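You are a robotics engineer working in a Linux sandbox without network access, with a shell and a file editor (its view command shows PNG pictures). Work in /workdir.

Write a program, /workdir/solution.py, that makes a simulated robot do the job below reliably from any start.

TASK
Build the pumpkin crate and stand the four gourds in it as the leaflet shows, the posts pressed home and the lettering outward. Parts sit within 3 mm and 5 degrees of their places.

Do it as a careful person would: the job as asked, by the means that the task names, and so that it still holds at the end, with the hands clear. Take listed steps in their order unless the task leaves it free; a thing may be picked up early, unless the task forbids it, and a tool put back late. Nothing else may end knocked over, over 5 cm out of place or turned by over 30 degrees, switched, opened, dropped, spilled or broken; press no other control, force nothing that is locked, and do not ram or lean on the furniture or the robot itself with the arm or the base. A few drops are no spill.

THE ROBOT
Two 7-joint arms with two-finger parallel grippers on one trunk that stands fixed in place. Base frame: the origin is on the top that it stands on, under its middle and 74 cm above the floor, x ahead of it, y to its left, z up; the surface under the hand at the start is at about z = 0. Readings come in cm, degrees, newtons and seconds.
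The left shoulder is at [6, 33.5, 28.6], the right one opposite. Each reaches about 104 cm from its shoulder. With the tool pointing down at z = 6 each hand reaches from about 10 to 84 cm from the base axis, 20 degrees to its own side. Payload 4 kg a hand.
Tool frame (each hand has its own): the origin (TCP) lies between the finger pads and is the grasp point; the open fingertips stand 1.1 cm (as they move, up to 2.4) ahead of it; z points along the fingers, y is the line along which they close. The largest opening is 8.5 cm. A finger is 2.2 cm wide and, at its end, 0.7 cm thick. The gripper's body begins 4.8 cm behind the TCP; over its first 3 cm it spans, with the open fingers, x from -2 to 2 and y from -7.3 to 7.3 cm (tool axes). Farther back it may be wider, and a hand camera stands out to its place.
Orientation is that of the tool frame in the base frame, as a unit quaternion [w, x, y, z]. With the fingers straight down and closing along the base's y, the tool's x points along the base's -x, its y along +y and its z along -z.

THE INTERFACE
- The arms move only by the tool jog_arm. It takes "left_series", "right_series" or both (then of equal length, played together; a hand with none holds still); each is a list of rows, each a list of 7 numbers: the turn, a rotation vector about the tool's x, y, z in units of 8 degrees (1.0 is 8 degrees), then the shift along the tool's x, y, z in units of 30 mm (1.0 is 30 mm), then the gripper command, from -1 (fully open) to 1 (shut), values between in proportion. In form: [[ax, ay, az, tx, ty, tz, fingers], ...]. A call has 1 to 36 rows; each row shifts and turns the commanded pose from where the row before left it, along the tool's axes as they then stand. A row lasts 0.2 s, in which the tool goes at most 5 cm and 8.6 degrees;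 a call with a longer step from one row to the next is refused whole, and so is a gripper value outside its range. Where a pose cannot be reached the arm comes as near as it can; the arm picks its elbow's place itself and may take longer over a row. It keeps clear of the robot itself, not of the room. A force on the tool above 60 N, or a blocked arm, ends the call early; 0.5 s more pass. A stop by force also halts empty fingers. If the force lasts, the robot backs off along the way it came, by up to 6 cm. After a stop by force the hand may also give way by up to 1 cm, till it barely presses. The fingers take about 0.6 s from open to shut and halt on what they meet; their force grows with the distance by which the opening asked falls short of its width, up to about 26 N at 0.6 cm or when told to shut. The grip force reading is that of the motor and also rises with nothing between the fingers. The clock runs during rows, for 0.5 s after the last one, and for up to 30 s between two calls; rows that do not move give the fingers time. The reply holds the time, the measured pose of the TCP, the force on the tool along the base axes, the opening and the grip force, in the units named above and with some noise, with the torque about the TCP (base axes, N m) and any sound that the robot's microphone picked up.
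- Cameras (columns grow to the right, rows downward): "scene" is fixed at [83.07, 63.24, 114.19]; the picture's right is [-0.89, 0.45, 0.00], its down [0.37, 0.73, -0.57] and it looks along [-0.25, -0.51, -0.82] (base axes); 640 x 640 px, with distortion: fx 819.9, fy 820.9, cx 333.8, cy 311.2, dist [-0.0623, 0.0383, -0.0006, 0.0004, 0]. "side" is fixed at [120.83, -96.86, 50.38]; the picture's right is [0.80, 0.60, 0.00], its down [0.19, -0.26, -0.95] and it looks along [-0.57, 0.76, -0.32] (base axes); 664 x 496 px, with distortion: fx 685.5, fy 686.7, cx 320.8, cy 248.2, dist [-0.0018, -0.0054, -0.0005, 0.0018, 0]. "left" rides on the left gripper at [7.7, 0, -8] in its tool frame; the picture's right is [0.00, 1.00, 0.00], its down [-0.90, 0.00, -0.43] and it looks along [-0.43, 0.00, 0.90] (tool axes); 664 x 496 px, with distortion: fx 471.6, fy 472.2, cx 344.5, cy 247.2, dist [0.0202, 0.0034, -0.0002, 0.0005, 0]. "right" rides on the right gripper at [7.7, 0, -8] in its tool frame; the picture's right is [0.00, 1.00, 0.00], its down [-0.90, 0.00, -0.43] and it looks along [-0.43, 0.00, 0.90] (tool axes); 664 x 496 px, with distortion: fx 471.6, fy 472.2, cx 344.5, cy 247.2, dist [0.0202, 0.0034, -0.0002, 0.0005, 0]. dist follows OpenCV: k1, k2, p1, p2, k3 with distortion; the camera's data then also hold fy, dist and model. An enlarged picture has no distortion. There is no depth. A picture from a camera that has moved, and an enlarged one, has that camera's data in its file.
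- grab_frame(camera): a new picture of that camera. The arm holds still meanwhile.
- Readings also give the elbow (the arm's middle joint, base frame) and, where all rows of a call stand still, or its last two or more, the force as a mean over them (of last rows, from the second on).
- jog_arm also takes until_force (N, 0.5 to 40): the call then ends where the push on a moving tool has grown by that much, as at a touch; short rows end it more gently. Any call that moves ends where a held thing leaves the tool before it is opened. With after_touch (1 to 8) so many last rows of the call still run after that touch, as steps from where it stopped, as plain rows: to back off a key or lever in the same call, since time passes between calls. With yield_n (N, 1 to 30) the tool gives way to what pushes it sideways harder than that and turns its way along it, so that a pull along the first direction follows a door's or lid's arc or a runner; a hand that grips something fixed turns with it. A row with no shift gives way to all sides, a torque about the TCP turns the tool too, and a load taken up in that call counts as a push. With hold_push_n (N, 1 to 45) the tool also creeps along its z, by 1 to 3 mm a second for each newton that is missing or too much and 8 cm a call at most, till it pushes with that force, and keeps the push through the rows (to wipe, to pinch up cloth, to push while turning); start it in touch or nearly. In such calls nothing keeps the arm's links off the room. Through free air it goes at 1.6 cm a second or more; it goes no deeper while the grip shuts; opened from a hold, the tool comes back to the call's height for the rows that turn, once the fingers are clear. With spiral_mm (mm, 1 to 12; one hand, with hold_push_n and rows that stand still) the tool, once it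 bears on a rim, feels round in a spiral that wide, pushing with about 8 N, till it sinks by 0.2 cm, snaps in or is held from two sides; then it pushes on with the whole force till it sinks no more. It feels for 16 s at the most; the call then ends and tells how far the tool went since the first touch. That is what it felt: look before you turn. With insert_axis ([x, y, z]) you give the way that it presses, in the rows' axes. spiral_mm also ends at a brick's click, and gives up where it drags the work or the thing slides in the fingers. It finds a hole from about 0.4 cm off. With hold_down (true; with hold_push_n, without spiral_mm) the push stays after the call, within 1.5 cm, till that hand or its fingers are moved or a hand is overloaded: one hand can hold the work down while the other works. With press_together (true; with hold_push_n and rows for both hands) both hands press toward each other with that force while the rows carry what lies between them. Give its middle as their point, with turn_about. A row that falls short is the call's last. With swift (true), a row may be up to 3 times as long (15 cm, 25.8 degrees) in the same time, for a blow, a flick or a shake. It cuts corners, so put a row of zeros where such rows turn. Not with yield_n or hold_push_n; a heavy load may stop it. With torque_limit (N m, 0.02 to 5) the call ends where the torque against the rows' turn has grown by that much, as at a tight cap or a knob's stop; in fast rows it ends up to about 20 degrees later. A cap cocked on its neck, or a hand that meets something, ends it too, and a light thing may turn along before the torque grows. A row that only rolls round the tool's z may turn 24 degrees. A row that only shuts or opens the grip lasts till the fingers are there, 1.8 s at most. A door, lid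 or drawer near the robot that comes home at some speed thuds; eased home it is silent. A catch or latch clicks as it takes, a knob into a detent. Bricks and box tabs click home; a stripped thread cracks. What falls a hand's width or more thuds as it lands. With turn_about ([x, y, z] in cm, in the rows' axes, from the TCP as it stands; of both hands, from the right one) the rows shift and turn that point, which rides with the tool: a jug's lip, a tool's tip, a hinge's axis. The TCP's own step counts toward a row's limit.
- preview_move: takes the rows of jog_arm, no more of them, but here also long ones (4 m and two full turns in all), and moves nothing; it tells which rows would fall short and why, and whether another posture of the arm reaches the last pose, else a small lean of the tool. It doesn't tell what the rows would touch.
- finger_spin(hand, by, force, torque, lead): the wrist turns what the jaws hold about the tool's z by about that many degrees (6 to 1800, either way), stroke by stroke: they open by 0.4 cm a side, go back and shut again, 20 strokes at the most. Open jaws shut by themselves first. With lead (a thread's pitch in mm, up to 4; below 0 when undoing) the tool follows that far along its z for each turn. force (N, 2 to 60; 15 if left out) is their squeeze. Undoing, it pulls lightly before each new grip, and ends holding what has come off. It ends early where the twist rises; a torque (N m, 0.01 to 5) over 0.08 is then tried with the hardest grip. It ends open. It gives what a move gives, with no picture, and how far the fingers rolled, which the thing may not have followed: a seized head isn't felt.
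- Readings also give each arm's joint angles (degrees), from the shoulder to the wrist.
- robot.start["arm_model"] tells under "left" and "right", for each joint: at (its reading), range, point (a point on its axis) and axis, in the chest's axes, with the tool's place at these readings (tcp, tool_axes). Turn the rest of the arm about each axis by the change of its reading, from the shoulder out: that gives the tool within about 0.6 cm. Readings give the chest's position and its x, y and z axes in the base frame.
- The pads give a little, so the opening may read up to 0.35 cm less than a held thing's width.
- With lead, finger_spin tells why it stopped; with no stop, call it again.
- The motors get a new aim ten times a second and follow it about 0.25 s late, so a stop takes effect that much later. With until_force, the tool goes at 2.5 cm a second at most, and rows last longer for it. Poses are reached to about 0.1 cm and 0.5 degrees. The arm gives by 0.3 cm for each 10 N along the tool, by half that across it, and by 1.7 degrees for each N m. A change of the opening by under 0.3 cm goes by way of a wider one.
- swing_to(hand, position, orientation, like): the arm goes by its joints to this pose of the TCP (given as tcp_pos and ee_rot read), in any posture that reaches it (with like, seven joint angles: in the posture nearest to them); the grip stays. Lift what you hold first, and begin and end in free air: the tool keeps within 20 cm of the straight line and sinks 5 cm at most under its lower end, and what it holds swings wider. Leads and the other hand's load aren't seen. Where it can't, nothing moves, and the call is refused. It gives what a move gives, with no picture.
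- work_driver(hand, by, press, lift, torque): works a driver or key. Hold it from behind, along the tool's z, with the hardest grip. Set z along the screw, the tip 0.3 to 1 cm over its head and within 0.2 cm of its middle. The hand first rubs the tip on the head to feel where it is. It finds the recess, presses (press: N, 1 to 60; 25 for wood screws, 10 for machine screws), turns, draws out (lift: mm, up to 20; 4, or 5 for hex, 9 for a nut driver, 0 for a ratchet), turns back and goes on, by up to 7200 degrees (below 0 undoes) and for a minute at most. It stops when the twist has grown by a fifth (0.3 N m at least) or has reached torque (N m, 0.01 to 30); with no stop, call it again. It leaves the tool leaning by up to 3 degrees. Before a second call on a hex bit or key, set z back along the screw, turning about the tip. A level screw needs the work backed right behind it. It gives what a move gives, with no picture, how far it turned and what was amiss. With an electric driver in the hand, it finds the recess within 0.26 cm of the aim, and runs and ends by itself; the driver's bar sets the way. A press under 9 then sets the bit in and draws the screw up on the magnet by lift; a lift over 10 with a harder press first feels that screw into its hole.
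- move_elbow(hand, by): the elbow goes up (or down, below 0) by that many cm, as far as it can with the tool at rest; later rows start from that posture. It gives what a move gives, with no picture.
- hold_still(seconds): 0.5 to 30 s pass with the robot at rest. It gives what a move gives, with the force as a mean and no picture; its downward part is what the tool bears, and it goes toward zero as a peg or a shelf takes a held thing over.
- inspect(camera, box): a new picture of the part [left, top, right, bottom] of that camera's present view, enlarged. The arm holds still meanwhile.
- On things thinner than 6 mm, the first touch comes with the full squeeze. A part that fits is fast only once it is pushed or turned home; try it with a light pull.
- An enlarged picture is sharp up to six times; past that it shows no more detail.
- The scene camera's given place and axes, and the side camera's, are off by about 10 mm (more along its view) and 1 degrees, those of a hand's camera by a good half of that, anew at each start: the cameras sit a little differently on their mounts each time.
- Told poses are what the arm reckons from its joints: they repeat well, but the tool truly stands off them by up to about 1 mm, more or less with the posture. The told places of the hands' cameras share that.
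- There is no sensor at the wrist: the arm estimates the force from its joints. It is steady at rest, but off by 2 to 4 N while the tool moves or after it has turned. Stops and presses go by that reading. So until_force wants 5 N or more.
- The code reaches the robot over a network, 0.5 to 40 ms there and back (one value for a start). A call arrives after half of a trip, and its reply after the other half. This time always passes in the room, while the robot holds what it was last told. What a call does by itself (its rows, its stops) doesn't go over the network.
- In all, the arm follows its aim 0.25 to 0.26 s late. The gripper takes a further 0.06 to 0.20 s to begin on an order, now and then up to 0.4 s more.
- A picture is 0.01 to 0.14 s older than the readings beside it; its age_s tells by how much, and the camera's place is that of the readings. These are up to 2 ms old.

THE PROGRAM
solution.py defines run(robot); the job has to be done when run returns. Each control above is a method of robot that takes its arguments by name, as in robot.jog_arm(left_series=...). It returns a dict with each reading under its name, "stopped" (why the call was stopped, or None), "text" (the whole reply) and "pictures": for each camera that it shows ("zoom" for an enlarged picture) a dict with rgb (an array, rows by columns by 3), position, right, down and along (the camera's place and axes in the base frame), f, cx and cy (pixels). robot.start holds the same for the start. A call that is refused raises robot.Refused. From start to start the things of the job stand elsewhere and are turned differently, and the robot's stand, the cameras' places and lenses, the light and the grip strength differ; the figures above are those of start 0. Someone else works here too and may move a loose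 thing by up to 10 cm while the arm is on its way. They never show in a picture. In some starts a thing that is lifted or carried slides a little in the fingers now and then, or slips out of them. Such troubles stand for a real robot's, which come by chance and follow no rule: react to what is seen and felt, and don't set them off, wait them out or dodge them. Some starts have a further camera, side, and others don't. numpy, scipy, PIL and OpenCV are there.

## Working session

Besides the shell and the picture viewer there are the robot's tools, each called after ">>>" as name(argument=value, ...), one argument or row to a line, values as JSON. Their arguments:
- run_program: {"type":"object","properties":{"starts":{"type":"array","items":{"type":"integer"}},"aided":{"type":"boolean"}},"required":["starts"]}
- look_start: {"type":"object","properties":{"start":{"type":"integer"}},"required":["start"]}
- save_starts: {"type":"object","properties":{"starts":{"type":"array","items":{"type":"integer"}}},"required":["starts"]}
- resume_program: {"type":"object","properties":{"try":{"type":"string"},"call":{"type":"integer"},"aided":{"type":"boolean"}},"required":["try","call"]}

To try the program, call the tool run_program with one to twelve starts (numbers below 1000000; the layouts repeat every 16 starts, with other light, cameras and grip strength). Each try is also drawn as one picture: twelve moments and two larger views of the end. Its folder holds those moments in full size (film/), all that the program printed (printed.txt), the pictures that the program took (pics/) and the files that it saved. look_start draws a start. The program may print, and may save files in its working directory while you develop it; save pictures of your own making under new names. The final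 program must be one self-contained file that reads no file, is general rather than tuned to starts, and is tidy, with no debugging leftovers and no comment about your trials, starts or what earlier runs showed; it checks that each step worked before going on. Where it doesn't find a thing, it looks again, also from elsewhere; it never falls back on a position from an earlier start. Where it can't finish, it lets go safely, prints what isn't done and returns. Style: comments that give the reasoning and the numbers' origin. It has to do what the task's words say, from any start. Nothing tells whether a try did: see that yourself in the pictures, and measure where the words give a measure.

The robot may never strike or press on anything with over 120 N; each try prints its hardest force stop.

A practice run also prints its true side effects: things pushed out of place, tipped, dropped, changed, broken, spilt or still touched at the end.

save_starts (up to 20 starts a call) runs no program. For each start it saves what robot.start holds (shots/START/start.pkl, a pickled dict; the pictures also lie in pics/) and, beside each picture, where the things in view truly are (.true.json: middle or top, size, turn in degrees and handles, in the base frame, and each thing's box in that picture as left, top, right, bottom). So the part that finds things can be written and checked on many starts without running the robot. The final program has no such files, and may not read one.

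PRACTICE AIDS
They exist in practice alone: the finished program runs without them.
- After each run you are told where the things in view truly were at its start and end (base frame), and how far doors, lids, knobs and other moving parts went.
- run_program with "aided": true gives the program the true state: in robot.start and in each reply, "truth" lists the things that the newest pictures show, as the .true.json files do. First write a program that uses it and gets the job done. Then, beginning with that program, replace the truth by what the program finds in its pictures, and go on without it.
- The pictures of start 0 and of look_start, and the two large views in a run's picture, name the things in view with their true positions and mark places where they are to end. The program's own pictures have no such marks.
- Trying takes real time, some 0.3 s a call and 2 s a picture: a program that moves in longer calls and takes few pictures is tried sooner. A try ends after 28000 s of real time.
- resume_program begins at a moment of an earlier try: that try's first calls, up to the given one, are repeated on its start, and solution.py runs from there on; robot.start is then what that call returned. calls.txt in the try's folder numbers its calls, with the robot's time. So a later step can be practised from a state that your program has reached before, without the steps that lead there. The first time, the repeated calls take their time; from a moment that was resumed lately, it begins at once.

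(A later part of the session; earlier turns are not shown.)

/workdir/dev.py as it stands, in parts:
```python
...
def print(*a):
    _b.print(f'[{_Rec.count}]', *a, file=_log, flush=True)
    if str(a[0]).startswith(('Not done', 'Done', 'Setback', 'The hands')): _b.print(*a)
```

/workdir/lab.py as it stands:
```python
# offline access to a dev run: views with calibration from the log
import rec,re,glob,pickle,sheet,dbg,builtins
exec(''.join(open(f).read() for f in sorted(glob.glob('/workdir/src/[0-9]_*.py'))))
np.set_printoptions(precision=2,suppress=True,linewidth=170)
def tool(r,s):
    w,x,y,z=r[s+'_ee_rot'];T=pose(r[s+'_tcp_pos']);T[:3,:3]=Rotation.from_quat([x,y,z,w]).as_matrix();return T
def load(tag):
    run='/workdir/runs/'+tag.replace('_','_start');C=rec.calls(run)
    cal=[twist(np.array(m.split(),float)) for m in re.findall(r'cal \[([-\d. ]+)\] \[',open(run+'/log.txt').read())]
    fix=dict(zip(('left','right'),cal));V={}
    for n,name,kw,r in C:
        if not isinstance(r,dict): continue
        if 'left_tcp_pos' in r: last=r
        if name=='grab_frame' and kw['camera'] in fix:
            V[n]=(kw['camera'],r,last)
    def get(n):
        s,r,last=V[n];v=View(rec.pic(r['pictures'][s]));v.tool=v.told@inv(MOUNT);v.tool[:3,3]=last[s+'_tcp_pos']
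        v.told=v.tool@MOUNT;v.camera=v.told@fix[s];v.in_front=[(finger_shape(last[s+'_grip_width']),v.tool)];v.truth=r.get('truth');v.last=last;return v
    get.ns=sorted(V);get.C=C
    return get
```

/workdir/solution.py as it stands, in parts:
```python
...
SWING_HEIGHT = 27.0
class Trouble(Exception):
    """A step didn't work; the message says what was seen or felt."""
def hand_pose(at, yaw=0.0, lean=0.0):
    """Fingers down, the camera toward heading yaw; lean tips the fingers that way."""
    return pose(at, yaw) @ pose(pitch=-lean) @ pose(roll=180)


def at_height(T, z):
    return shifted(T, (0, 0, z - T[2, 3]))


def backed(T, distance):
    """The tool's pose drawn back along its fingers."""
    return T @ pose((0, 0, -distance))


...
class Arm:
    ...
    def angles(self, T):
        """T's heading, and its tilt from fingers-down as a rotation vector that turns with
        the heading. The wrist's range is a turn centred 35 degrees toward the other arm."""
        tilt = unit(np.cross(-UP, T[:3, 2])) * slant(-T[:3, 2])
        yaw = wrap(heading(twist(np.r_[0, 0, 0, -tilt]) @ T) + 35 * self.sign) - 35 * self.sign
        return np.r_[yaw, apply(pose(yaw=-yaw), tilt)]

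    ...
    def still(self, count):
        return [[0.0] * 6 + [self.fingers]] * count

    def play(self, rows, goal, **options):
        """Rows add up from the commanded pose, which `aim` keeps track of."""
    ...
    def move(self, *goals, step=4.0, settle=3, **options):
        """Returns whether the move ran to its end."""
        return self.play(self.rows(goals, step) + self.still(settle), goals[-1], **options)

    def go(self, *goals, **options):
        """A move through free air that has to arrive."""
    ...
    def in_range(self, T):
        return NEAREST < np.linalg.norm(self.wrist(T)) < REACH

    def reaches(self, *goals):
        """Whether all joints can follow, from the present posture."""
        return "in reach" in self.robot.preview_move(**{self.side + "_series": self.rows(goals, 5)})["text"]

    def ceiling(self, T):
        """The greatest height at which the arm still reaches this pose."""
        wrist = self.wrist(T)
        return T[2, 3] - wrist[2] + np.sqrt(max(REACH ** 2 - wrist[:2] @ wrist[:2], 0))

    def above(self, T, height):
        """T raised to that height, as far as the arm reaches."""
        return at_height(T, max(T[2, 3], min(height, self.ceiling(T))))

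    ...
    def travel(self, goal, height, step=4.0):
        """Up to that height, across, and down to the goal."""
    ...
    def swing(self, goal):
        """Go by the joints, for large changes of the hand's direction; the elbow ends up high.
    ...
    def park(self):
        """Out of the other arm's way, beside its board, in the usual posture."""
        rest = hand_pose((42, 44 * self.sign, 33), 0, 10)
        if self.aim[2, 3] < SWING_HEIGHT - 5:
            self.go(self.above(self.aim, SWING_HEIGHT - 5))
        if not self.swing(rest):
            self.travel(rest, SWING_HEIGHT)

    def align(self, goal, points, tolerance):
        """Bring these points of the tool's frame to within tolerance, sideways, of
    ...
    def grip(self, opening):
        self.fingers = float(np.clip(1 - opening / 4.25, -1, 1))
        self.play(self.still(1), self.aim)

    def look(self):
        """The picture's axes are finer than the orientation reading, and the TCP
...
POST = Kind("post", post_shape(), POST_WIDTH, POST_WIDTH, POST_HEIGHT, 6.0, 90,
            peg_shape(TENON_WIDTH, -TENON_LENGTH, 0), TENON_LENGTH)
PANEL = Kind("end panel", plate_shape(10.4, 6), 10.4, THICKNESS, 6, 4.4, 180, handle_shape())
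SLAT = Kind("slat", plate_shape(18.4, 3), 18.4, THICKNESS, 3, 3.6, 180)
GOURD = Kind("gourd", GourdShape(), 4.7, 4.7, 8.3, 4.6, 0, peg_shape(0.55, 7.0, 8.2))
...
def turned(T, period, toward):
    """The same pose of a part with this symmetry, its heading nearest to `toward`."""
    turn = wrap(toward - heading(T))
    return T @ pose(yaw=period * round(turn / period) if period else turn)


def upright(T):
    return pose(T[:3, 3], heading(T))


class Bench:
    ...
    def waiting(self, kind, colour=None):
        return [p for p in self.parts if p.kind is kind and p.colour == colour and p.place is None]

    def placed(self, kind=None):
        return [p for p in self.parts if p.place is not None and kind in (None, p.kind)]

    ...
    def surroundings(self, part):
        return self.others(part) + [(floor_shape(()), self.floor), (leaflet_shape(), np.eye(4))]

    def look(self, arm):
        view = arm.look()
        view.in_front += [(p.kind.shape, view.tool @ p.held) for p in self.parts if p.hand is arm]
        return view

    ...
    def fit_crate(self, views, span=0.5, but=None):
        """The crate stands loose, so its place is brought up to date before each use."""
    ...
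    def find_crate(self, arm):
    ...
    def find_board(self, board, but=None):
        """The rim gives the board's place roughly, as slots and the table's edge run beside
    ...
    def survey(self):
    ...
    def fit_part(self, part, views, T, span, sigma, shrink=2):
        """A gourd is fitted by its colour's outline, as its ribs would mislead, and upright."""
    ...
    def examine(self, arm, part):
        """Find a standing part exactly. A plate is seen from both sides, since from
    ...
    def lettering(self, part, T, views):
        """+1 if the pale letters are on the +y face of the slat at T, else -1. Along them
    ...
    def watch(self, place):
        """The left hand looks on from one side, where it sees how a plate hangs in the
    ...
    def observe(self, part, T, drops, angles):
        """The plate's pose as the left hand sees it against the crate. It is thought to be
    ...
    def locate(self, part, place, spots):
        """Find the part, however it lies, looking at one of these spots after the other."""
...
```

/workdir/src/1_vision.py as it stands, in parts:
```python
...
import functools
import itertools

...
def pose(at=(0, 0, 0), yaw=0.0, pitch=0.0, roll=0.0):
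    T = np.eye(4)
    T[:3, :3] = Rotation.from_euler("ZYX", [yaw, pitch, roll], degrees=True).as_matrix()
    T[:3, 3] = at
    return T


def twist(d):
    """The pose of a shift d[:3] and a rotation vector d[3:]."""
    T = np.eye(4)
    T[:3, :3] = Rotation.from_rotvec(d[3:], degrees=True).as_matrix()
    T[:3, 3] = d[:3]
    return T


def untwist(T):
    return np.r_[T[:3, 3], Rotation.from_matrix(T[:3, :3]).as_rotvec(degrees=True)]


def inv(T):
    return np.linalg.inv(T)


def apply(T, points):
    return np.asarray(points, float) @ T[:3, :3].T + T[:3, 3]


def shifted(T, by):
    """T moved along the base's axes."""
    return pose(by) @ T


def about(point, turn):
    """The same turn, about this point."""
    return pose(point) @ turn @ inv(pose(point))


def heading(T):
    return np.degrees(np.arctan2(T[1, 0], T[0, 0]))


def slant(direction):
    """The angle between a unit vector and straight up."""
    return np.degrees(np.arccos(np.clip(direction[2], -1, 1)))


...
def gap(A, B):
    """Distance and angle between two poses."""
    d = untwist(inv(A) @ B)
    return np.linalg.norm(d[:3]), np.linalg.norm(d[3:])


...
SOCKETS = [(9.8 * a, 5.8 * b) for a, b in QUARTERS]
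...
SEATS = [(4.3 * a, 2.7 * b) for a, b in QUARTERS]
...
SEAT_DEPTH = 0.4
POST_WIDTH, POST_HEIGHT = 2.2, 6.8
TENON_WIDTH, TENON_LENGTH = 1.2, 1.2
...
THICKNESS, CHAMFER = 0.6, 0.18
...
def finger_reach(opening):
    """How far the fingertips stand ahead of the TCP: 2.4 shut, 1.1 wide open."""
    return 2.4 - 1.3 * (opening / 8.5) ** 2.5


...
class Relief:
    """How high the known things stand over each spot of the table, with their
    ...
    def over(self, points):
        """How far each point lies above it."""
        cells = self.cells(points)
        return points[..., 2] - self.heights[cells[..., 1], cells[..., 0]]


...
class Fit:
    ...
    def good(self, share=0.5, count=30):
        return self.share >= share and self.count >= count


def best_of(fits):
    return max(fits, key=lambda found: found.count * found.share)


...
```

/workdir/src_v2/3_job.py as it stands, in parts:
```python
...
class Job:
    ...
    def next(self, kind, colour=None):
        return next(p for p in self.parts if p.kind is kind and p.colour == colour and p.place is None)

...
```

```bash
cd /workdir && cat > src/5_job.py <<'E'


# ---------------------------------------------------------------- putting parts in


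def fits_in(relief, points, tool):
    """Whether a hand, given by its points, can come to this pose along its fingers."""
    return all(relief.over(apply(backed(tool, back), points)).min() > 0 for back in (0, 2.5, 5, 7.5))


class Assembly(Bench):
    """The leaflet's steps, for parts that stand upright where they are expected."""

    def room(self, part):
        """A function that tells how wide a berth, up to 0.6 cm, the hand gives the things
        around the part, at a pose and with an opening; 0 if it would touch them."""
        reliefs = {margin: Relief(self.surroundings(part), margin) for margin in (0.6, 0.3, 0.1)}
        points = functools.cache(hand_points)

        def berth(tool, opening):
            return next((margin for margin in reliefs if fits_in(reliefs[margin], points(opening), tool)), 0)

        return berth

    def roomiest(self, part, lean=0.0):
        """The part's pose, turned as far as its symmetry allows to where the fingers have
        most room for the usual grasp, and that room."""
        kind, berth = part.kind, self.room(part)
        turns = {POST: (0, -90, 90), GOURD: (0, -30, 30, -60, 60, -90, 90)}.get(kind, (0,))
        poses = [turned(part.T, kind.period, 0) @ pose(yaw=turn) for turn in turns]
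        rooms = [berth(T @ hand_pose((0, 0, kind.grasp), 0, lean), kind.opening) for T in poses]
        print('   room', rooms)  #D
        return poses[np.argmax(rooms)], max(rooms)

    def close_on(self, arm, part, grasp, span):
        arm.grip(0)
        print('   grip', arm.opening, arm.force)  #D
        # The pads give by up to 0.35 cm.
        if abs(arm.opening - span) > 0.45:
            raise Trouble(f"the fingers closed to {arm.opening} cm on the {part}")
        # The pads centre the part between them and square it to themselves.
        d = untwist(inv(arm.T) @ part.T @ grasp)
        print('   off', d)  #D
        part.held = part.gripped = twist([d[0], 0, d[2], 0, d[4], 0]) @ inv(grasp)
        part.hand, part.span = arm, arm.opening

    def pick(self, arm, part, lean=0.0):
        """The usual grasp, from above."""
        kind = part.kind
        grasp = hand_pose((0, 0, kind.grasp), 0, lean)
        tool = part.T @ grasp
        arm.travel(at_height(tool, max(14.5, tool[2, 3] + 7)), 15)
        arm.go(tool, step=0.5, until_force=12)
        sigma = [0 if kind.plate else 1, 1, 0, 0, 0, 1]
        found = self.fit_part(part, [self.look(arm)], part.T, [0, 0.2, 0, 0, 0, 0], sigma, 5)
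        if not found.good(0.3, 10):
            raise Trouble(f"the {part} is not between the fingers")
        if kind is not GOURD:
            part.T = found.T
        self.close_on(arm, part, grasp, kind.width)
        if kind is POST:
            part.first_seen = self.in_hand(part, self.look(arm), part.held, 0.3).T

    def lift(self, arm, height):
        """Gently out of the hole or slot, then on."""
        arm.go(shifted(arm.aim, (0, 0, 2)), step=0.5)
        arm.go(arm.above(arm.aim, height), step=2)

    def in_hand(self, part, view, held, span):
        view = copy.copy(view)
        view.in_front = view.in_front[:1]
        span = [0.4 * span, 0, span, 0, 3 * span, 0]
        found = self.fit_part(part, [view], view.tool @ held, span, [1, 0.1, 1, 0, 5, 1], 5)
        found.T = inv(view.tool) @ found.T
        return found

    def holds(self, part):
        """Empty fingers close on; a gourd that slides narrows or widens a little."""
        return part.hand is not None and part.hand.opening > 0.6 * part.span

    def check_held(self, part, view):
        """Is the part still in the fingers, and has a post slid in them? It is compared
        with the picture taken on gripping, so that errors of the model cancel."""
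        if not self.holds(part):
            raise Trouble(f"the {part} slipped out of the fingers")
        if part.kind is not POST:
            return
        expected = part.held @ inv(part.gripped) @ part.first_seen
        found = self.in_hand(part, view, expected, 0.3)
        if not found.good(0.7, 15):
            found = best_of([found] + [self.in_hand(part, view, expected @ pose((0, 0, z)), 0.8)
                                       for z in (0.6, -0.6, -1.6)])
        if found.good(0.5, 15):
            d = untwist(inv(part.first_seen) @ found.T)
            print('   slid', d)  #D
            slid = abs(d[0]) > 0.12 or abs(d[2]) > 0.2 or abs(d[4]) > 1.2  # else it's the camera's scatter
            part.held = part.gripped @ twist([d[0], 0, d[2], 0, d[4], 0]) if slid else part.gripped

    def tool_over(self, part, place, height):
        return self.floor @ pose((0, 0, height)) @ place @ inv(part.held)

    def bring(self, part, place, hover):
        """Carry the part to `hover` cm over its place, at 10 cm a second. It leaves its
        board by the side, so as to pass over few other parts."""
        arm, kind, board = part.hand, part.kind, part.board
        # 2 cm over the posts (8.6 cm) or the gourds' stems (10.1 cm), in case it slides.
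        height = (10.7 if kind.plate else 12.3) + kind.below + kind.grasp
        self.lift(arm, height)
        now, then = (apply(inv(board.T), T[:3, 3])[1] for T in (arm.aim, self.floor @ place))
        edge = board.width / 2 + 3
        arm.go(shifted(arm.aim, (np.clip(then, min(now, -edge), max(now, edge)) - now) * board.T[:3, 1]), step=2)
        arm.travel(at_height(self.tool_over(part, place, 0), height), height, step=2)
        high = self.look(arm)
        self.check_held(part, high)
        if not self.fit_crate([high]):
            self.find_crate(arm)
            high = self.look(arm)
        arm.travel(self.tool_over(part, place, hover), height, step=2)
        low = self.look(arm)
        self.check_held(part, low)
        if not self.fit_crate([high, low], 0.2):
            raise Trouble("the crate is not where it was")

    def lower(self, part, place, to, force, step=0.2):
        """Straight down till the part is `to` cm over its place or bears on something;
        returns the height that it has got to."""
        arm = part.hand
        arm.move(shifted(arm.aim, (0, 0, to - self.height(part, place))), step=step, settle=0, until_force=force)
        print('    lower', untwist(inv(self.floor @ place) @ arm.T @ part.held), arm.force, bool(arm.stopped), arm.heard)  #D
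        return self.height(part, place)

    def height(self, part, place):
        return (inv(self.floor @ place) @ part.hand.T @ part.held)[2, 3]

    def let_go(self, part, place, opening):
        arm = part.hand
        arm.grip(opening)
        part.hand, part.place, part.T = None, place, self.floor @ place
        arm.go(at_height(arm.aim, 17.5), step=2)

    def press(self, arm, T, depth, force, lean=0.0):
        """Press down at T with the shut fingertips, by that depth at most."""
        tips = backed(T @ hand_pose((0, 0, 0), 0, lean), finger_reach(0))
        arm.grip(0)
        arm.travel(shifted(tips, (0, 0, 1)), 17.5)
        arm.move(shifted(tips, (0, 0, -depth)), step=0.2, settle=0, until_force=force)
        print('    pressed', arm.T[2, 3] - tips[2, 3], arm.force, arm.heard)  #D
        arm.go(at_height(arm.aim, 17.5), step=2)

    # ------------------------------------------------------------ posts

    def lean_at(self, place):
        """At a far socket the hand leans, which brings the wrist nearer."""
        leans = (0, 10, 20, 30)
        tools = (self.floor @ place @ hand_pose((0, 0, POST.grasp), 0, lean) for lean in leans)
        return next((lean for lean, T in zip(leans, tools) if self.left.ceiling(T) > 20.5), leans[-1])

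    def set_post(self, part, place):
        arm, lean = self.left, self.lean_at(place)
        print('POST', place[:2, 3], lean)  #D
        part.T = turned(part.T, 90, 0)
        arm.grip(POST.opening)
        self.examine(arm, part)
        part.T, _ = self.roomiest(part, lean)
        self.pick(arm, part, lean)
        self.bring(part, place, TENON_LENGTH + 1.8)
        for _ in range(4):
            # The tenon's chamfer makes up for about 0.1 cm.
            arm.align(self.tool_over(part, place, TENON_LENGTH + 1.0), [apply(part.held, (0, 0, -TENON_LENGTH))], 0.06)
            # It snaps home at 3 to 6 N; over 12 N the post would slide in the fingers.
            self.lower(part, place, -0.8, 12)
            snapped = "snap" in arm.heard
            if not snapped:
                print('   NO SNAP')  #D
                self.check_held(part, self.look(arm))
            if snapped or self.height(part, place) < 0.7:
                self.let_go(part, place, POST.opening)
                return self.seat_post(part, snapped)
            arm.go(shifted(arm.aim, (0, 0, 2)), step=1)
            view = self.look(arm)
            self.check_held(part, view)
            self.fit_crate([view])
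        raise Trouble("the post would not go into its socket")

    def seat_post(self, part, snapped=False):
        """Press the post home unless it was heard to snap in, and see that it stands there."""
        arm = self.left
        if not snapped:
            top = part.T @ pose((0, 0, POST_HEIGHT + TENON_LENGTH))
            self.press(arm, top, TENON_LENGTH + 1.2, 25, self.lean_at(part.place))
            arm.grip(POST.opening)
        found = self.fit_part(part, [self.look(arm)], part.T, [0.3, 0.3, 1.0, 0, 0, 0], [1, 1, 1, 3, 3, 3])
        d = untwist(inv(part.T) @ found.T)
        if not found.good(0.5, 40) or max(np.linalg.norm(d[:2]), d[2]) > 0.3 or np.linalg.norm(d[3:]) > 4:
            raise Trouble("the post is not home")

    # ------------------------------------------------------------ walls

    def fetch_wall(self, part, place):
        arm = self.right
        print('WALL', part, place[:3, 3])  #D
        arm.grip(part.kind.opening)
        part.T, part.letters = turned(part.T, 180, -90), 0
        views = self.examine(arm, part)
        if part.colour:
            outward = -np.sign(inv(place)[1, 3])
            if self.lettering(part, part.T, views) != outward:
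                part.T = part.T @ pose(yaw=180)
                if self.lettering(part, part.T, self.examine(arm, part)) != outward:
                    raise Trouble("the slat's lettering was not made out")
            part.letters = outward
        self.watch(place)
        self.pick(arm, part)

    def see_held(self, part, angles):
        """Where the plate in the right hand is. Edges behind it can put the picture off by
        0.2 cm or 1.5 degrees, so a change that small is believed only in part."""
        T = self.observe(part, self.right.T @ part.held, (-0.3, 1.2), angles)
        d = untwist(inv(self.right.T @ part.held) @ T)
        slid = max(abs(d[0]), abs(d[2])) > 0.25 or abs(d[4]) > 2
        part.held = part.held @ twist(d * [1, 0, 1, 0, 1, 0] * (1.0 if slid else 0.4))
        print('   in hand', untwist(inv(part.gripped) @ part.held))  #D
        return T

    def thread(self, part, place):
        """Lengthwise a plate has only 0.05 cm of play in the grooves. So one end goes in
        first, 0.22 cm short of its groove's back and 0.9 cm lower than the other; it is
        pushed against that back, and then the other end follows. Returns whether both are in."""
        arm, half, top = self.right, part.kind.half, POST_HEIGHT - place[2, 3]

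        def at(x, z, rise=0.0):
            plate = pose((x, 0, top + z)) @ about((-half, 0, 0), pose(pitch=-np.degrees(rise / half / 2)))
            return self.floor @ place @ plate @ inv(part.held)

        arm.go(at(0.22, 0.5, 0.9))
        self.fit_crate([self.look(arm)], 0.2)
        self.see_held(part, range(-12, 13, 6))
        arm.align(at(0.22, 0.5, 0.9), apply(part.held, [(half, 0, 0), (-half, 0, 0)]), 0.04)
        arm.move(at(0.22, -0.5, 0.9), at(-0.08, -0.5, 0.9), step=0.15, settle=2)
        arm.move(at(-0.1, -0.5, 0.6), at(-0.1, -0.5, 0.3), at(-0.1, -0.5), step=0.2, settle=2)
        self.fit_crate([self.look(arm)], 0.3)
        T = self.see_held(part, (-6, 0, 6))
        ends = apply(inv(self.floor @ place) @ T, [(-half, 0, 0), (half, 0, 0)])[:, 2] - top
        print('    seen ends', ends, arm.force)  #D
        if ends.max() < -0.2:
            arm.move(at(0, ends.mean() - 0.4), step=0.2, settle=0, until_force=12)
            return True
        print('   BLOCKED')  #D
        # A plate that hangs askew wedges between the posts: level it, then draw it out.
        arm.move(at(0, ends.max()), at(0, 1.5), step=0.3)
        return False

    def set_wall(self, part, place):
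        self.fetch_wall(part, place)
        self.bring(part, place, POST_HEIGHT - place[2, 3] + 3)
        for _ in range(4):
            self.see_held(part, range(-36, 37, 6))
            if self.thread(part, place):
                break
        else:
            raise Trouble(f"the {part} would not go into its grooves")
        height = self.lower(part, place, 0.8, 8, 0.5)
        if not self.right.stopped:
            height = self.lower(part, place, -1.0, 8)
        self.let_go(part, place, part.kind.opening)
        self.seat_wall(part, height)

    def seat_wall(self, part, height=POST_HEIGHT):
        """See that a plate, let go at that height, is all the way down; else press its higher end."""
        kind = part.kind
        for _ in range(3):
            T = self.observe(part, part.T, -np.arange(0, max(height, 0) + 1, 1.2), (0,))
            ends = apply(inv(part.T) @ T, [(-kind.half, 0, 0), (kind.half, 0, 0)])[:, 2]
            print('    seated', ends)  #D
            if ends.max() < 0.22:
                return
            spot = pose((0.4 * kind.half * np.sign(ends[1] - ends[0]), 0, kind.top + ends.max()))
            self.press(self.right, part.T @ spot, ends.max() + 0.8, 14)
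        raise Trouble(f"the {part} is stuck {ends.max():.1f} cm over its place")

    # ------------------------------------------------------------ gourds

    def set_gourd(self, part, place):
        arm = self.left
        print('GOURD', part, place[:2, 3])  #D
        part.T = turned(part.T, 0, 0)
        arm.grip(GOURD.opening)
        self.examine(arm, part)
        part.T, _ = self.roomiest(part)
        self.pick(arm, part)
        self.bring(part, place, 9.5)
        arm.align(self.tool_over(part, place, 8.5), [part.held[:3, 3]], 0.06)
        self.lower(part, place, 2.0, 8, 0.5)
        self.lower(part, place, -1.5, 6, 0.15)
        # The crate's wall is 2.8 cm from the seat, so the fingers open only a little.
        self.let_go(part, place, part.span + 0.9)
        if not self.gourd_seated(part, [self.look(arm)]):
            raise Trouble(f"the {part} does not stand in its seat")

    def gourd_seated(self, part, views):
        found = self.fit_part(part, views, part.T, [0.4, 0.4, 0, 0, 0, 0], [1, 1, 0, 0, 0, 0])
        return found.good(0.35, 15) and gap(found.T, part.T)[0] < 0.3


# ---------------------------------------------------------------- when a step fails


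def grasps(kind):
    """Ways to hold a part that lies anyhow: the tool's pose in the part's frame, the width
    between the pads, and a cost for how far the way is from the usual, firm one."""
    if not kind.plate:
        leans = [lean * way for lean in (0, 20, 40, 55, 70, 85, 100) for way in (1, -1)][1:]
        lows = (0, 2) if kind is POST else (0,)
        for yaw, lean, low, back in itertools.product(range(0, 360, kind.period or 30), leans, lows, (0, 0.7, 1.4)):
            # From the side it is held nearer its middle, where its weight doesn't twist it.
            z = kind.grasp * (1 - 0.25 * abs(np.sin(np.radians(lean)))) - low
            yield backed(hand_pose((0, 0, z), yaw, lean), back), kind.width, (lean / 60) ** 2 + (low + back) / 3
        return
    for x, yaw in itertools.product((0, 2, -2, 3.8, -3.8, 6, -6, 7.8, -7.8), (0, 180)):
        if abs(x) > kind.half - 1.2:
            continue
        for lean in (0, 15, -15, 30, -30):
            grasp, cost = hand_pose((x, 0, kind.grasp), yaw, lean), abs(x) / 4 + (lean / 45) ** 2
            yield grasp, THICKNESS, cost
            yield kind.flip @ grasp, THICKNESS, cost + 2
        # One that lies flat offers only its long edges; the tips go this far past its middle.
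        for face, depth in itertools.product((90, -90), (0.9, 0.22, 0.08)):
            tips = hand_pose((0, 0, finger_reach(kind.top) - depth), yaw)
            yield pose((x, 0, kind.top / 2), roll=face) @ tips, kind.top, abs(x) / 4 + 2 - np.sqrt(depth)


class Job(Assembly):
    """Does the steps in order. After a failed one it finds the part again, stands it up
    if need be, and repeats the step."""

    def stands(self, arm, part, held, berth):
        """Poses of the tool, best first, that stand the part on a free spot: a plate beside a
        slot, anything else on the table 5 cm left of its board, where a level hand has room."""
        kind, board = part.kind, part.board
        if kind.plate:
            xs = [slot + way for slot in np.arange(-12.5, 13, 5) for way in (1.4, -1.4)]
            spots = [pose((x, 0, 0), 90) for x in sorted(xs, key=lambda x: abs(x - part.home[0, 3]))[:4]]
        else:
            side = np.sign(board.T[1, 1]) * (board.width / 2 + 5)
            spots = [pose((x, side, kind.below - board.thickness)) for x in (0, 7, -7)]
        found = []
        for (rank, spot), yaw in itertools.product(enumerate(spots), range(0, 360, 180 if kind.plate else 15)):
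            tool = board.T @ spot @ pose(yaw=yaw) @ inv(held)
            # A tilted left hand does best pointing to the right, as its elbow bends that way.
            cost = rank / 4 + abs(arm.angles(tool)[0]) / 360 - 4 * (tool[:2, 2] @ (0.25, -1)) * (not kind.plate)
            if slant(-tool[:3, 2]) < 90 and arm.in_range(tool) and arm.in_range(at_height(tool, SWING_HEIGHT)):
                found.append((cost, tool))
        return (tool for _, tool in sorted(found, key=lambda pair: pair[0]) if berth(tool, kind.opening) >= 0.3)

    def set_aside(self, part):
        """Stand the held part on a free spot. If the grasp doesn't allow that, lay it down
        beside the board, from where it can be grasped better."""
        arm = part.hand
        self.lift(arm, SWING_HEIGHT)
        board = self.boards[arm is self.right]
        open_table = hand_pose(board.T[:3, 3] + (0, arm.sign * (board.width / 2 + 7), 1.8))
        stands = self.stands(arm, part, part.held, self.room(part)) if board is part.board else ()
        for tool in [*itertools.islice(stands, 3), open_table]:
            if arm.swing(arm.above(tool, SWING_HEIGHT)) and arm.reaches(tool):
                break
        else:
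            raise Trouble(f"there is no place to put the {part} down")
        if arm.move(shifted(tool, (0, 0, 2)), step=0.5, settle=0, until_force=8):
            arm.move(shifted(tool, (0, 0, -0.7)), step=0.15, settle=0, until_force=6)
        print('   ASIDE', (arm.T @ part.held)[:3, 3], round(slant((arm.T @ part.held)[:3, 2]), 1), arm.T[2, 3] - tool[2, 3], arm.opening, arm.force)  #D
        self.release(arm, part)

    def release(self, arm, part):
        """Open the fingers and draw them back."""
        if part.hand is arm:
            part.hand, part.T = None, arm.T @ part.held
        arm.grip(min(max(arm.opening + 1.4, part.kind.opening), 8.5))
        if arm.aim[2, 3] < SWING_HEIGHT + 2:
            arm.move(backed(arm.aim, 7), step=1)
            arm.aim = arm.T

    def take(self, part):
        """Grasp a part that lies anyhow, by the best way that has room."""
        arm, kind, berth = part.board.arm, part.kind, self.room(part)
        ways = []
        for grasp, span, cost in grasps(kind):
            tool = part.T @ grasp
            tilt = slant(-tool[:3, 2])
            if tilt < 50 and arm.in_range(tool) and arm.in_range(at_height(backed(tool, 7), 20)):
                room = berth(tool, span + 1.6)
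                if room:
                    laid_down = not kind.plate and next(self.stands(arm, part, inv(grasp), berth), None) is None
                    awkward = (abs(arm.angles(tool)[0] + 35 * arm.sign) / 180) ** 2
                    ways.append((cost + (tilt / 30) ** 2 + awkward - 3 * room + 4 * laid_down, grasp, span))
        print('   ways', len(ways))  #D
        for _, grasp, span in sorted(ways, key=lambda way: way[0])[:6]:
            tool = part.T @ grasp
            print('   TAKE', round(_, 2), grasp[:3, 3], 'lean', round(slant(-grasp[:3, 2])), span, 'tool', tool[:3, 3], arm.angles(tool), berth(tool, span + 1.6))  #D
            if arm.swing(arm.above(backed(tool, 7), SWING_HEIGHT)) and arm.reaches(backed(tool, 7), tool):
                break
        else:
            raise Trouble(f"the {part} lies where the fingers can't get at it")
        arm.grip(span + 1.6)
        arm.go(backed(tool, 7), step=0.5, until_force=10)
        arm.align(backed(tool, 2.5), [(0, 0, 0), (0, 0, 5)], 0.1)
        # The tips may meet what it lies on a little early.
        arm.move(tool, step=0.25, until_force=8)
        print('   at', untwist(inv(tool) @ arm.T), arm.force, arm.stopped)  #D
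        if gap(arm.T, tool)[0] > 0.5:
            raise Trouble(f"the fingers met something on the way to the {part}")
        self.close_on(arm, part, grasp, span)

    def turn_up(self, part):
        """A plate held by its edges, or upside down, can't be stood up by that hand. The left
        one takes it by an end, rolls it upright, and gives it back."""
        kind, left, right = part.kind, self.left, self.right
        grasp = inv(part.held)
        # The free end is the farther one, or else the one away from the right hand's camera.
        end = -np.sign(grasp[0, 3] + grasp[0, 0])
        by_end = pose((end * (kind.half - 0.3), 0, kind.top / 2), 90 + 90 * end) @ pose(pitch=90)
        # Over the crate, pointing right and a little ahead; with its camera down the
        # wrist is in the middle of its range, and can roll 160 degrees either way.
        rolled = hand_pose((52, -2, 24), 110, -90)
        approach = inv(by_end)[:3, :3] @ grasp[:3, 2]
        roll = np.clip(-np.degrees(np.arctan2(approach[1], approach[0])), -160, 160)
        first = rolled @ pose(yaw=roll)
        self.lift(right, SWING_HEIGHT)
        left.grip(3.0)
        offer = first @ inv(by_end) @ grasp
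        print('   TURN', end, roll, offer[:3, 3], right.angles(offer))  #D
        if not (left.swing(backed(first, 9)) and right.swing(backed(offer, 6))):
            raise Trouble(f"the hands can't meet to turn the {part} over")
        right.go(offer, step=2)
        if not self.holds(part):
            raise Trouble(f"the {part} slipped out of the fingers")
        part.T = right.T @ part.held
        left.go(backed(part.T @ by_end, 4), step=2)
        left.align(backed(part.T @ by_end, 4), [(0, 0, 0)], 0.1)
        left.go(part.T @ by_end, step=0.5, until_force=8)
        self.close_on(left, part, by_end, THICKNESS)
        self.release(right, part)
        left.go(*(rolled @ pose(yaw=angle) for angle in np.linspace(roll, 0, 21)[1:]))
        part.T = left.T @ part.held
        # With its camera away from the left hand.
        if part.T[1, 0] > 0:
            part.T, part.held, part.letters = part.T @ pose(yaw=180), part.held @ pose(yaw=180), -part.letters
        right.grip(kind.opening)
        self.pick(right, part)
        self.release(left, part)

    def empty_hands(self, part):
        """Both hands let go safely and get out of the way; the one with the part goes last."""
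        for arm in sorted((self.left, self.right), key=lambda arm: arm is part.hand):
            arm.aim = arm.T
            arm.play(arm.still(4), arm.aim)
            if arm is part.hand and self.holds(part):
                self.set_aside(part)
            else:
                self.release(arm, part)
            arm.park()

    def offset(self, part, place):
        """How far the part's corners are from their places: sideways and upward."""
        kind, goal = part.kind, self.floor @ place
        corners = [(x * kind.half, 0, z) for x in (1, -1) for z in (0, min(kind.top, POST_HEIGHT))]
        moved = apply(inv(goal) @ turned(part.T, kind.period, heading(goal)), corners) - corners
        return np.linalg.norm(moved[:, :2], axis=1).max(), moved[:, 2].max()

    def ready(self, part):
        """Whether the part stands so that its step can begin as usual. A gourd's tilt is seen
        only roughly, and for a plate the left hand needs the room left of the crate."""
        kind, arm = part.kind, part.board.arm
        if slant(part.T[:3, 2]) > (12 if kind is GOURD else 3):
            return False
        lying, part.T = part.T, upright(part.T @ pose(kind.middle)) @ pose(-kind.middle)
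        T, room = self.roomiest(part)
        if room >= 0.3 and arm.ceiling(T @ hand_pose((0, 0, 0))) > 20 and not (kind.plate and T[1, 3] > self.floor[1, 3] - 8):
            return True
        part.T = lying
        return False

    def recover(self, part, place):
        """Returns True if the part turns out to be in its place, and False once it is ready
        to be fetched again."""
        kind, arm = part.kind, part.board.arm
        picked_at, pressed, part.place = part.T[:3, 3], part.place is not None, None
        self.empty_hands(part)
        self.find_board(part.board, part)
        spots = [picked_at, self.floor[:3, 3], part.board.T[:3, 3] + (0, 10 * arm.sign, 0)]
        for _ in range(3):
            self.locate(part, place, [apply(part.T, kind.middle)] + spots)
            sideways, high = self.offset(part, place)
            print('   offset', round(sideways, 2), round(high, 2))  #D
            entered = high < (POST_HEIGHT - place[2, 3] - 0.5 if kind.plate else TENON_LENGTH - 0.1)
            if sideways < 0.45 and (high < 0.2 or entered and not pressed):
                part.place, part.T = place, self.floor @ place
                return True
            if self.ready(part):
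                return False
            self.take(part)
            if kind.plate and slant(-inv(part.held)[:3, 2]) > 45:
                self.turn_up(part)
            self.set_aside(part)
            self.empty_hands(part)
        raise Trouble(f"the {part} could not be stood up")

    def seat(self, part):
        """Finish a part that has fallen into its place."""
        if part.kind is POST:
            self.seat_post(part)
        elif part.kind.plate:
            self.right.park()
            self.watch(part.place)
            self.seat_wall(part)
        else:
            self.left.travel(part.T @ hand_pose((0, 0, 16)), 18)
            if not self.gourd_seated(part, [self.look(self.left)]):
                raise Trouble(f"the {part} does not stand in its seat")

    def install(self, part, place, disturbed=False):
        put_in = {POST: self.set_post, GOURD: self.set_gourd}.get(part.kind, self.set_wall)
        self.current = part
        for attempt in range(disturbed, 7):
            try:
                if attempt and self.recover(part, place):
                    return self.seat(part)
                return put_in(part, place)
            except Trouble as trouble:
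                print(f"Setback: {trouble}")
        raise Trouble(f"the {part} could not be put in")

    def place_at(self, at, yaw):
        """A place on the floor, turned so that a hand's camera looks from the far right: there
        it is clear of the leaflet and out of the watching hand's view."""
        return inv(self.floor) @ turned(self.floor @ pose(at, yaw), 180, -35)

    def build(self):
        self.survey()
        for socket in sorted(SOCKETS):
            self.install(self.waiting(POST)[0], self.place_at((*socket, 0), 90))
        u, v = SOCKETS[0]
        self.watch(pose((u, 0, 0)))
        for way in (1, -1):
            self.install(self.waiting(PANEL)[0], self.place_at((way * u, 0, 0), 90))
        for (colour, z), way in itertools.product(((None, 0), ("teal", SLAT.top)), (1, -1)):
            self.install(self.waiting(SLAT, colour)[0], self.place_at((0, way * v, z), 0))
        self.right.park()
        # The leaflet's view from above: green at top right and bottom left, orange between.
        for u, v in sorted(SEATS):
            gourd = self.waiting(GOURD, "green" if u * v > 0 else "orange")[0]
            self.install(gourd, self.place_at((u, v, -SEAT_DEPTH), 90))
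        # A later gourd may have knocked an earlier one.
        for gourd in self.placed(GOURD):
            self.left.travel(gourd.T @ hand_pose((0, 0, 16)), 18)
            if not self.gourd_seated(gourd, [self.look(self.left)]):
                self.install(gourd, gourd.place, disturbed=True)
        self.left.park()


def run(robot):
    job = Job(robot)
    job.current = job.parts[0]
    try:
        job.build()
        print("Done: the crate is built and the gourds stand in it.")
    except (Trouble, robot.Refused) as trouble:
        job.current.place = None
        missing = [str(part) for part in job.parts if part.place is None]
        print(f"Not done: {trouble}. Not in place: {', '.join(missing)}.")
        try:
            job.empty_hands(job.current)
        except (Trouble, robot.Refused) as trouble:
            print(f"The hands could not be cleared: {trouble}")
E
sed -i 's/^import itertools/import functools\nimport itertools/' src/1_vision.py
cat > build.sh <<'E'
#!/bin/sh
cd /workdir
if [ "$1" = final ]; then cat src/[0-9]_*.py | grep -v '#D$' > solution.py; else cat src/[0-9]_*.py "$@" dev.py > solution.py; fi
python -m py_compile solution.py && wc -l solution.py
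E
sed -i "s/startswith(('Not done', 'Done'))/startswith(('Not done', 'Done', 'Setback', 'The hands'))/" dev.py
./build.sh && python -m pyflakes solution.py 2>/dev/null | head; python - <<'E'
from lab import *
# check the hand-over frames
for kind in (SLAT,PANEL):
  for grasp,span,cost in grasps(kind):
    if cost<.9 or abs(grasp[0,3]) not in (0,3.8) or abs(grasp[0,2])>.01 or (span>1 and abs(abs(grasp[1,3])-(finger_reach(kind.top)-.22))>.01): continue
    end=-np.sign(grasp[0,3]+grasp[0,0])
    by_end = pose((end * (kind.half - 0.3), 0, kind.top / 2), 90 + 90 * end) @ pose(pitch=90)
    rolled = hand_pose((52, -2, 24), 110, -90)
    approach = inv(by_end)[:3, :3] @ grasp[:3, 2]
    roll = np.clip(-np.degrees(np.arctan2(approach[1], approach[0])), -160, 160)
    offer=rolled@pose(yaw=roll)@inv(by_end)@grasp;P=rolled@inv(by_end)
    if kind is PANEL: print(grasp[:3,3],span,end,round(roll),'offer',offer[:3,3],offer[:3,2],round(heading(offer)),'final up',P[:3,2],P[:3,3])
print(rolled)
E
```

```text
2088 solution.py
[ 0.  -0.   1.6] 0.6 -1.0 -160 offer [53.23 -6.77 25.32] [ 0.32  0.12 -0.94] -70 final up [ 0. -0.  1.] [53.68 -6.6  21.  ]
[ 0.   -1.64  3.  ] 6 -1.0 -90 offer [53.68 -6.6  25.64] [-0.  0. -1.] -70 final up [ 0. -0.  1.] [53.68 -6.6  21.  ]
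[0.   1.64 3.  ] 6 -1.0 90 offer [53.68 -6.6  25.64] [-0.  0. -1.] -70 final up [ 0. -0.  1.] [53.68 -6.6  21.  ]
[ 0.  -0.   1.6] 0.6 1.0 160 offer [54.13 -6.44 25.32] [-0.32 -0.12 -0.94] -70 final up [ 0. -0.  1.] [53.68 -6.6  21.  ]
[ 0.   -1.64  3.  ] 6 1.0 90 offer [53.68 -6.6  25.64] [-0.  0. -1.] -70 final up [ 0. -0.  1.] [53.68 -6.6  21.  ]
[0.   1.64 3.  ] 6 1.0 -90 offer [53.68 -6.6  25.64] [-0.  0. -1.] -70 final up [ 0. -0.  1.] [53.68 -6.6  21.  ]
[3.8 0.  4.4] 0.6 -1.0 0 offer [ 54.98 -10.18  25.4 ] [-0.  0. -1.] -70 final up [ 0. -0.  1.] [53.68 -6.6  21.  ]
[ 3.8 -0.   1.6] 0.6 -1.0 -160 offer [ 54.53 -10.34  25.32] [ 0.32  0.12 -0.94] -70 final up [ 0. -0.  1.] [53.68 -6.6  21.  ]
[ 3.8  -1.64  3.  ] 6 -1.0 -90 offer [ 54.98 -10.18  25.64] [-0.  0. -1.] -70 final up [ 0. -0.  1.] [53.68 -6.6  21.  ]
[3.8  1.64 3.  ] 6 -1.0 90 offer [ 54.98 -10.18  25.64] [-0.  0. -1.] -70 final up [ 0. -0.  1.] [53.68 -6.6  21.  ]
[3.8 0.  4.4] 0.6 -1.0 0 offer [ 54.98 -10.18  25.4 ] [-0.  0. -1.] 110 final up [ 0. -0.  1.] [53.68 -6.6  21.  ]
[ 3.8 -0.   1.6] 0.6 -1.0 -160 offer [ 54.53 -10.34  25.32] [ 0.32  0.12 -0.94] 110 final up [ 0. -0.  1.] [53.68 -6.6  21.  ]
[ 3.8  -1.64  3.  ] 6 -1.0 -90 offer [ 54.98 -10.18  25.64] [ 0.  0. -1.] 110 final up [ 0. -0.  1.] [53.68 -6.6  21.  ]
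[3.8  1.64 3.  ] 6 -1.0 90 offer [ 54.98 -10.18  25.64] [ 0.  0. -1.] 110 final up [ 0. -0.  1.] [53.68 -6.6  21.  ]
[-3.8  0.   4.4] 0.6 1.0 0 offer [ 54.98 -10.18  25.4 ] [-0.  0. -1.] 110 final up [ 0. -0.  1.] [53.68 -6.6  21.  ]
[-3.8 -0.   1.6] 0.6 1.0 160 offer [ 55.43 -10.01  25.32] [-0.32 -0.12 -0.94] 110 final up [ 0. -0.  1.] [53.68 -6.6  21.  ]
[-3.8  -1.64  3.  ] 6 1.0 90 offer [ 54.98 -10.18  25.64] [ 0.  0. -1.] 110 final up [ 0. -0.  1.] [53.68 -6.6  21.  ]
[-3.8   1.64  3.  ] 6 1.0 -90 offer [ 54.98 -10.18  25.64] [-0.  0. -1.] 110 final up [ 0. -0.  1.] [53.68 -6.6  21.  ]
[-3.8  0.   4.4] 0.6 1.0 0 offer [ 54.98 -10.18  25.4 ] [-0.  0. -1.] -70 final up [ 0. -0.  1.] [53.68 -6.6  21.  ]
[-3.8 -0.   1.6] 0.6 1.0 160 offer [ 55.43 -10.01  25.32] [-0.32 -0.12 -0.94] -70 final up [ 0. -0.  1.] [53.68 -6.6  21.  ]
[-3.8  -1.64  3.  ] 6 1.0 90 offer [ 54.98 -10.18  25.64] [-0.  0. -1.] -70 final up [ 0. -0.  1.] [53.68 -6.6  21.  ]
[-3.8   1.64  3.  ] 6 1.0 -90 offer [ 54.98 -10.18  25.64] [-0.  0. -1.] -70 final up [ 0. -0.  1.] [53.68 -6.6  21.  ]
[[-0.    0.94  0.34 52.  ]
 [ 0.    0.34 -0.94 -2.  ]
 [-1.    0.   -0.   24.  ]
 [ 0.    0.    0.    1.  ]]
```

```bash
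cd /workdir && ls && cat build.sh && cat dev.py && cat drop.py && wc -l src/*.py solution.py
```

```text
__pycache__
build.sh
dbg.py
dev.py
drop.py
e1.py
e2.py
e3.py
e4.py
e5.py
e6.py
e7.py
finder.py
held.py
lab.py
lib0.py
moved.py
pics
rec.py
runs
sheet.py
shots
show.py
snd.py
solution.py
src
src_v2
src_v3
src_v3b
start0
t1.py
t10.py
t11.py
t12.py
t2.py
t3.py
t4.py
t5.py
t6.py
t7.py
t8.py
t9.py
v
#!/bin/sh
cd /workdir
if [ "$1" = final ]; then cat src/[0-9]_*.py | grep -v '#D$' > solution.py; else cat src/[0-9]_*.py "$@" dev.py > solution.py; fi
python -m py_compile solution.py && wc -l solution.py


# ---- dev only
import pickle as _pk, time as _tm
class _Rec:
    count = 0
    def __init__(s, robot):
        s._r = robot; s.start = robot.start; s.Refused = robot.Refused; s.n = 0
        s.f = open('calls.pkl', 'wb'); s._save('start', {}, robot.start)
    def _save(s, name, kw, r):
        if isinstance(r, dict):
            r = dict(r)
            if r.get('pictures'):
                r['pictures'] = {c: {k: v for k, v in p.items() if k != 'rgb'} for c, p in r['pictures'].items()}
        _pk.dump((s.n, name, kw, r), s.f); s.f.flush(); _Rec.count = s.n; s.n += 1
    def __getattr__(s, name):
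        def call(**kw):
            try:
                r = getattr(s._r, name)(**kw)
            except s.Refused as e:
                s._save(name, kw, 'REFUSED ' + str(e)); raise
            s._save(name, kw, r); s.last = r
            return r
        return call
np.set_printoptions(precision=2, suppress=True, linewidth=170)
_run = run
def run(robot):
    t = _tm.time()
    try: _run(_Rec(robot))
    except Exception:
        import traceback; print(traceback.format_exc()); _b.print(traceback.format_exc()[-600:])
    finally: print('real time', round(_tm.time() - t))
import builtins as _b
_log = open('log.txt', 'w')
def print(*a):
    _b.print(f'[{_Rec.count}]', *a, file=_log, flush=True)
    if str(a[0]).startswith(('Not done', 'Done', 'Setback', 'The hands')): _b.print(*a)


# ---- dev only: drop parts on purpose
import random as _rnd
_drop = dict(rows=None)
_play = Arm.play
def _play_drop(self, rows, goal, **options):
    if _drop['rows'] is not None and self is _drop['arm']:
        for k, row in enumerate(rows):
            if any(row[:6]):
                _drop['rows'] -= 1
            if _drop['rows'] < 0:
                _drop['rows'] = None
                wide = 1 - (self.opening + 1.0) / 4.25
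                rows = [list(r) for r in rows[:k + 3]] + [[0.0] * 7] * 2
                rows = rows[:k] + [r[:6] + [wide] for r in rows[k:]]
                _play(self, rows, None)
                _play(self, self.still(1), None)
                self.stopped = 'the held thing left the tool'
                print('   DROPPED')
                return False
    return _play(self, rows, goal, **options)
Arm.play = _play_drop
   665 src/1_vision.py
   174 src/2_search.py
   212 src/3_arm.py
   427 src/4_bench.py
   573 src/5_job.py
  2088 solution.py
  4139 total
```

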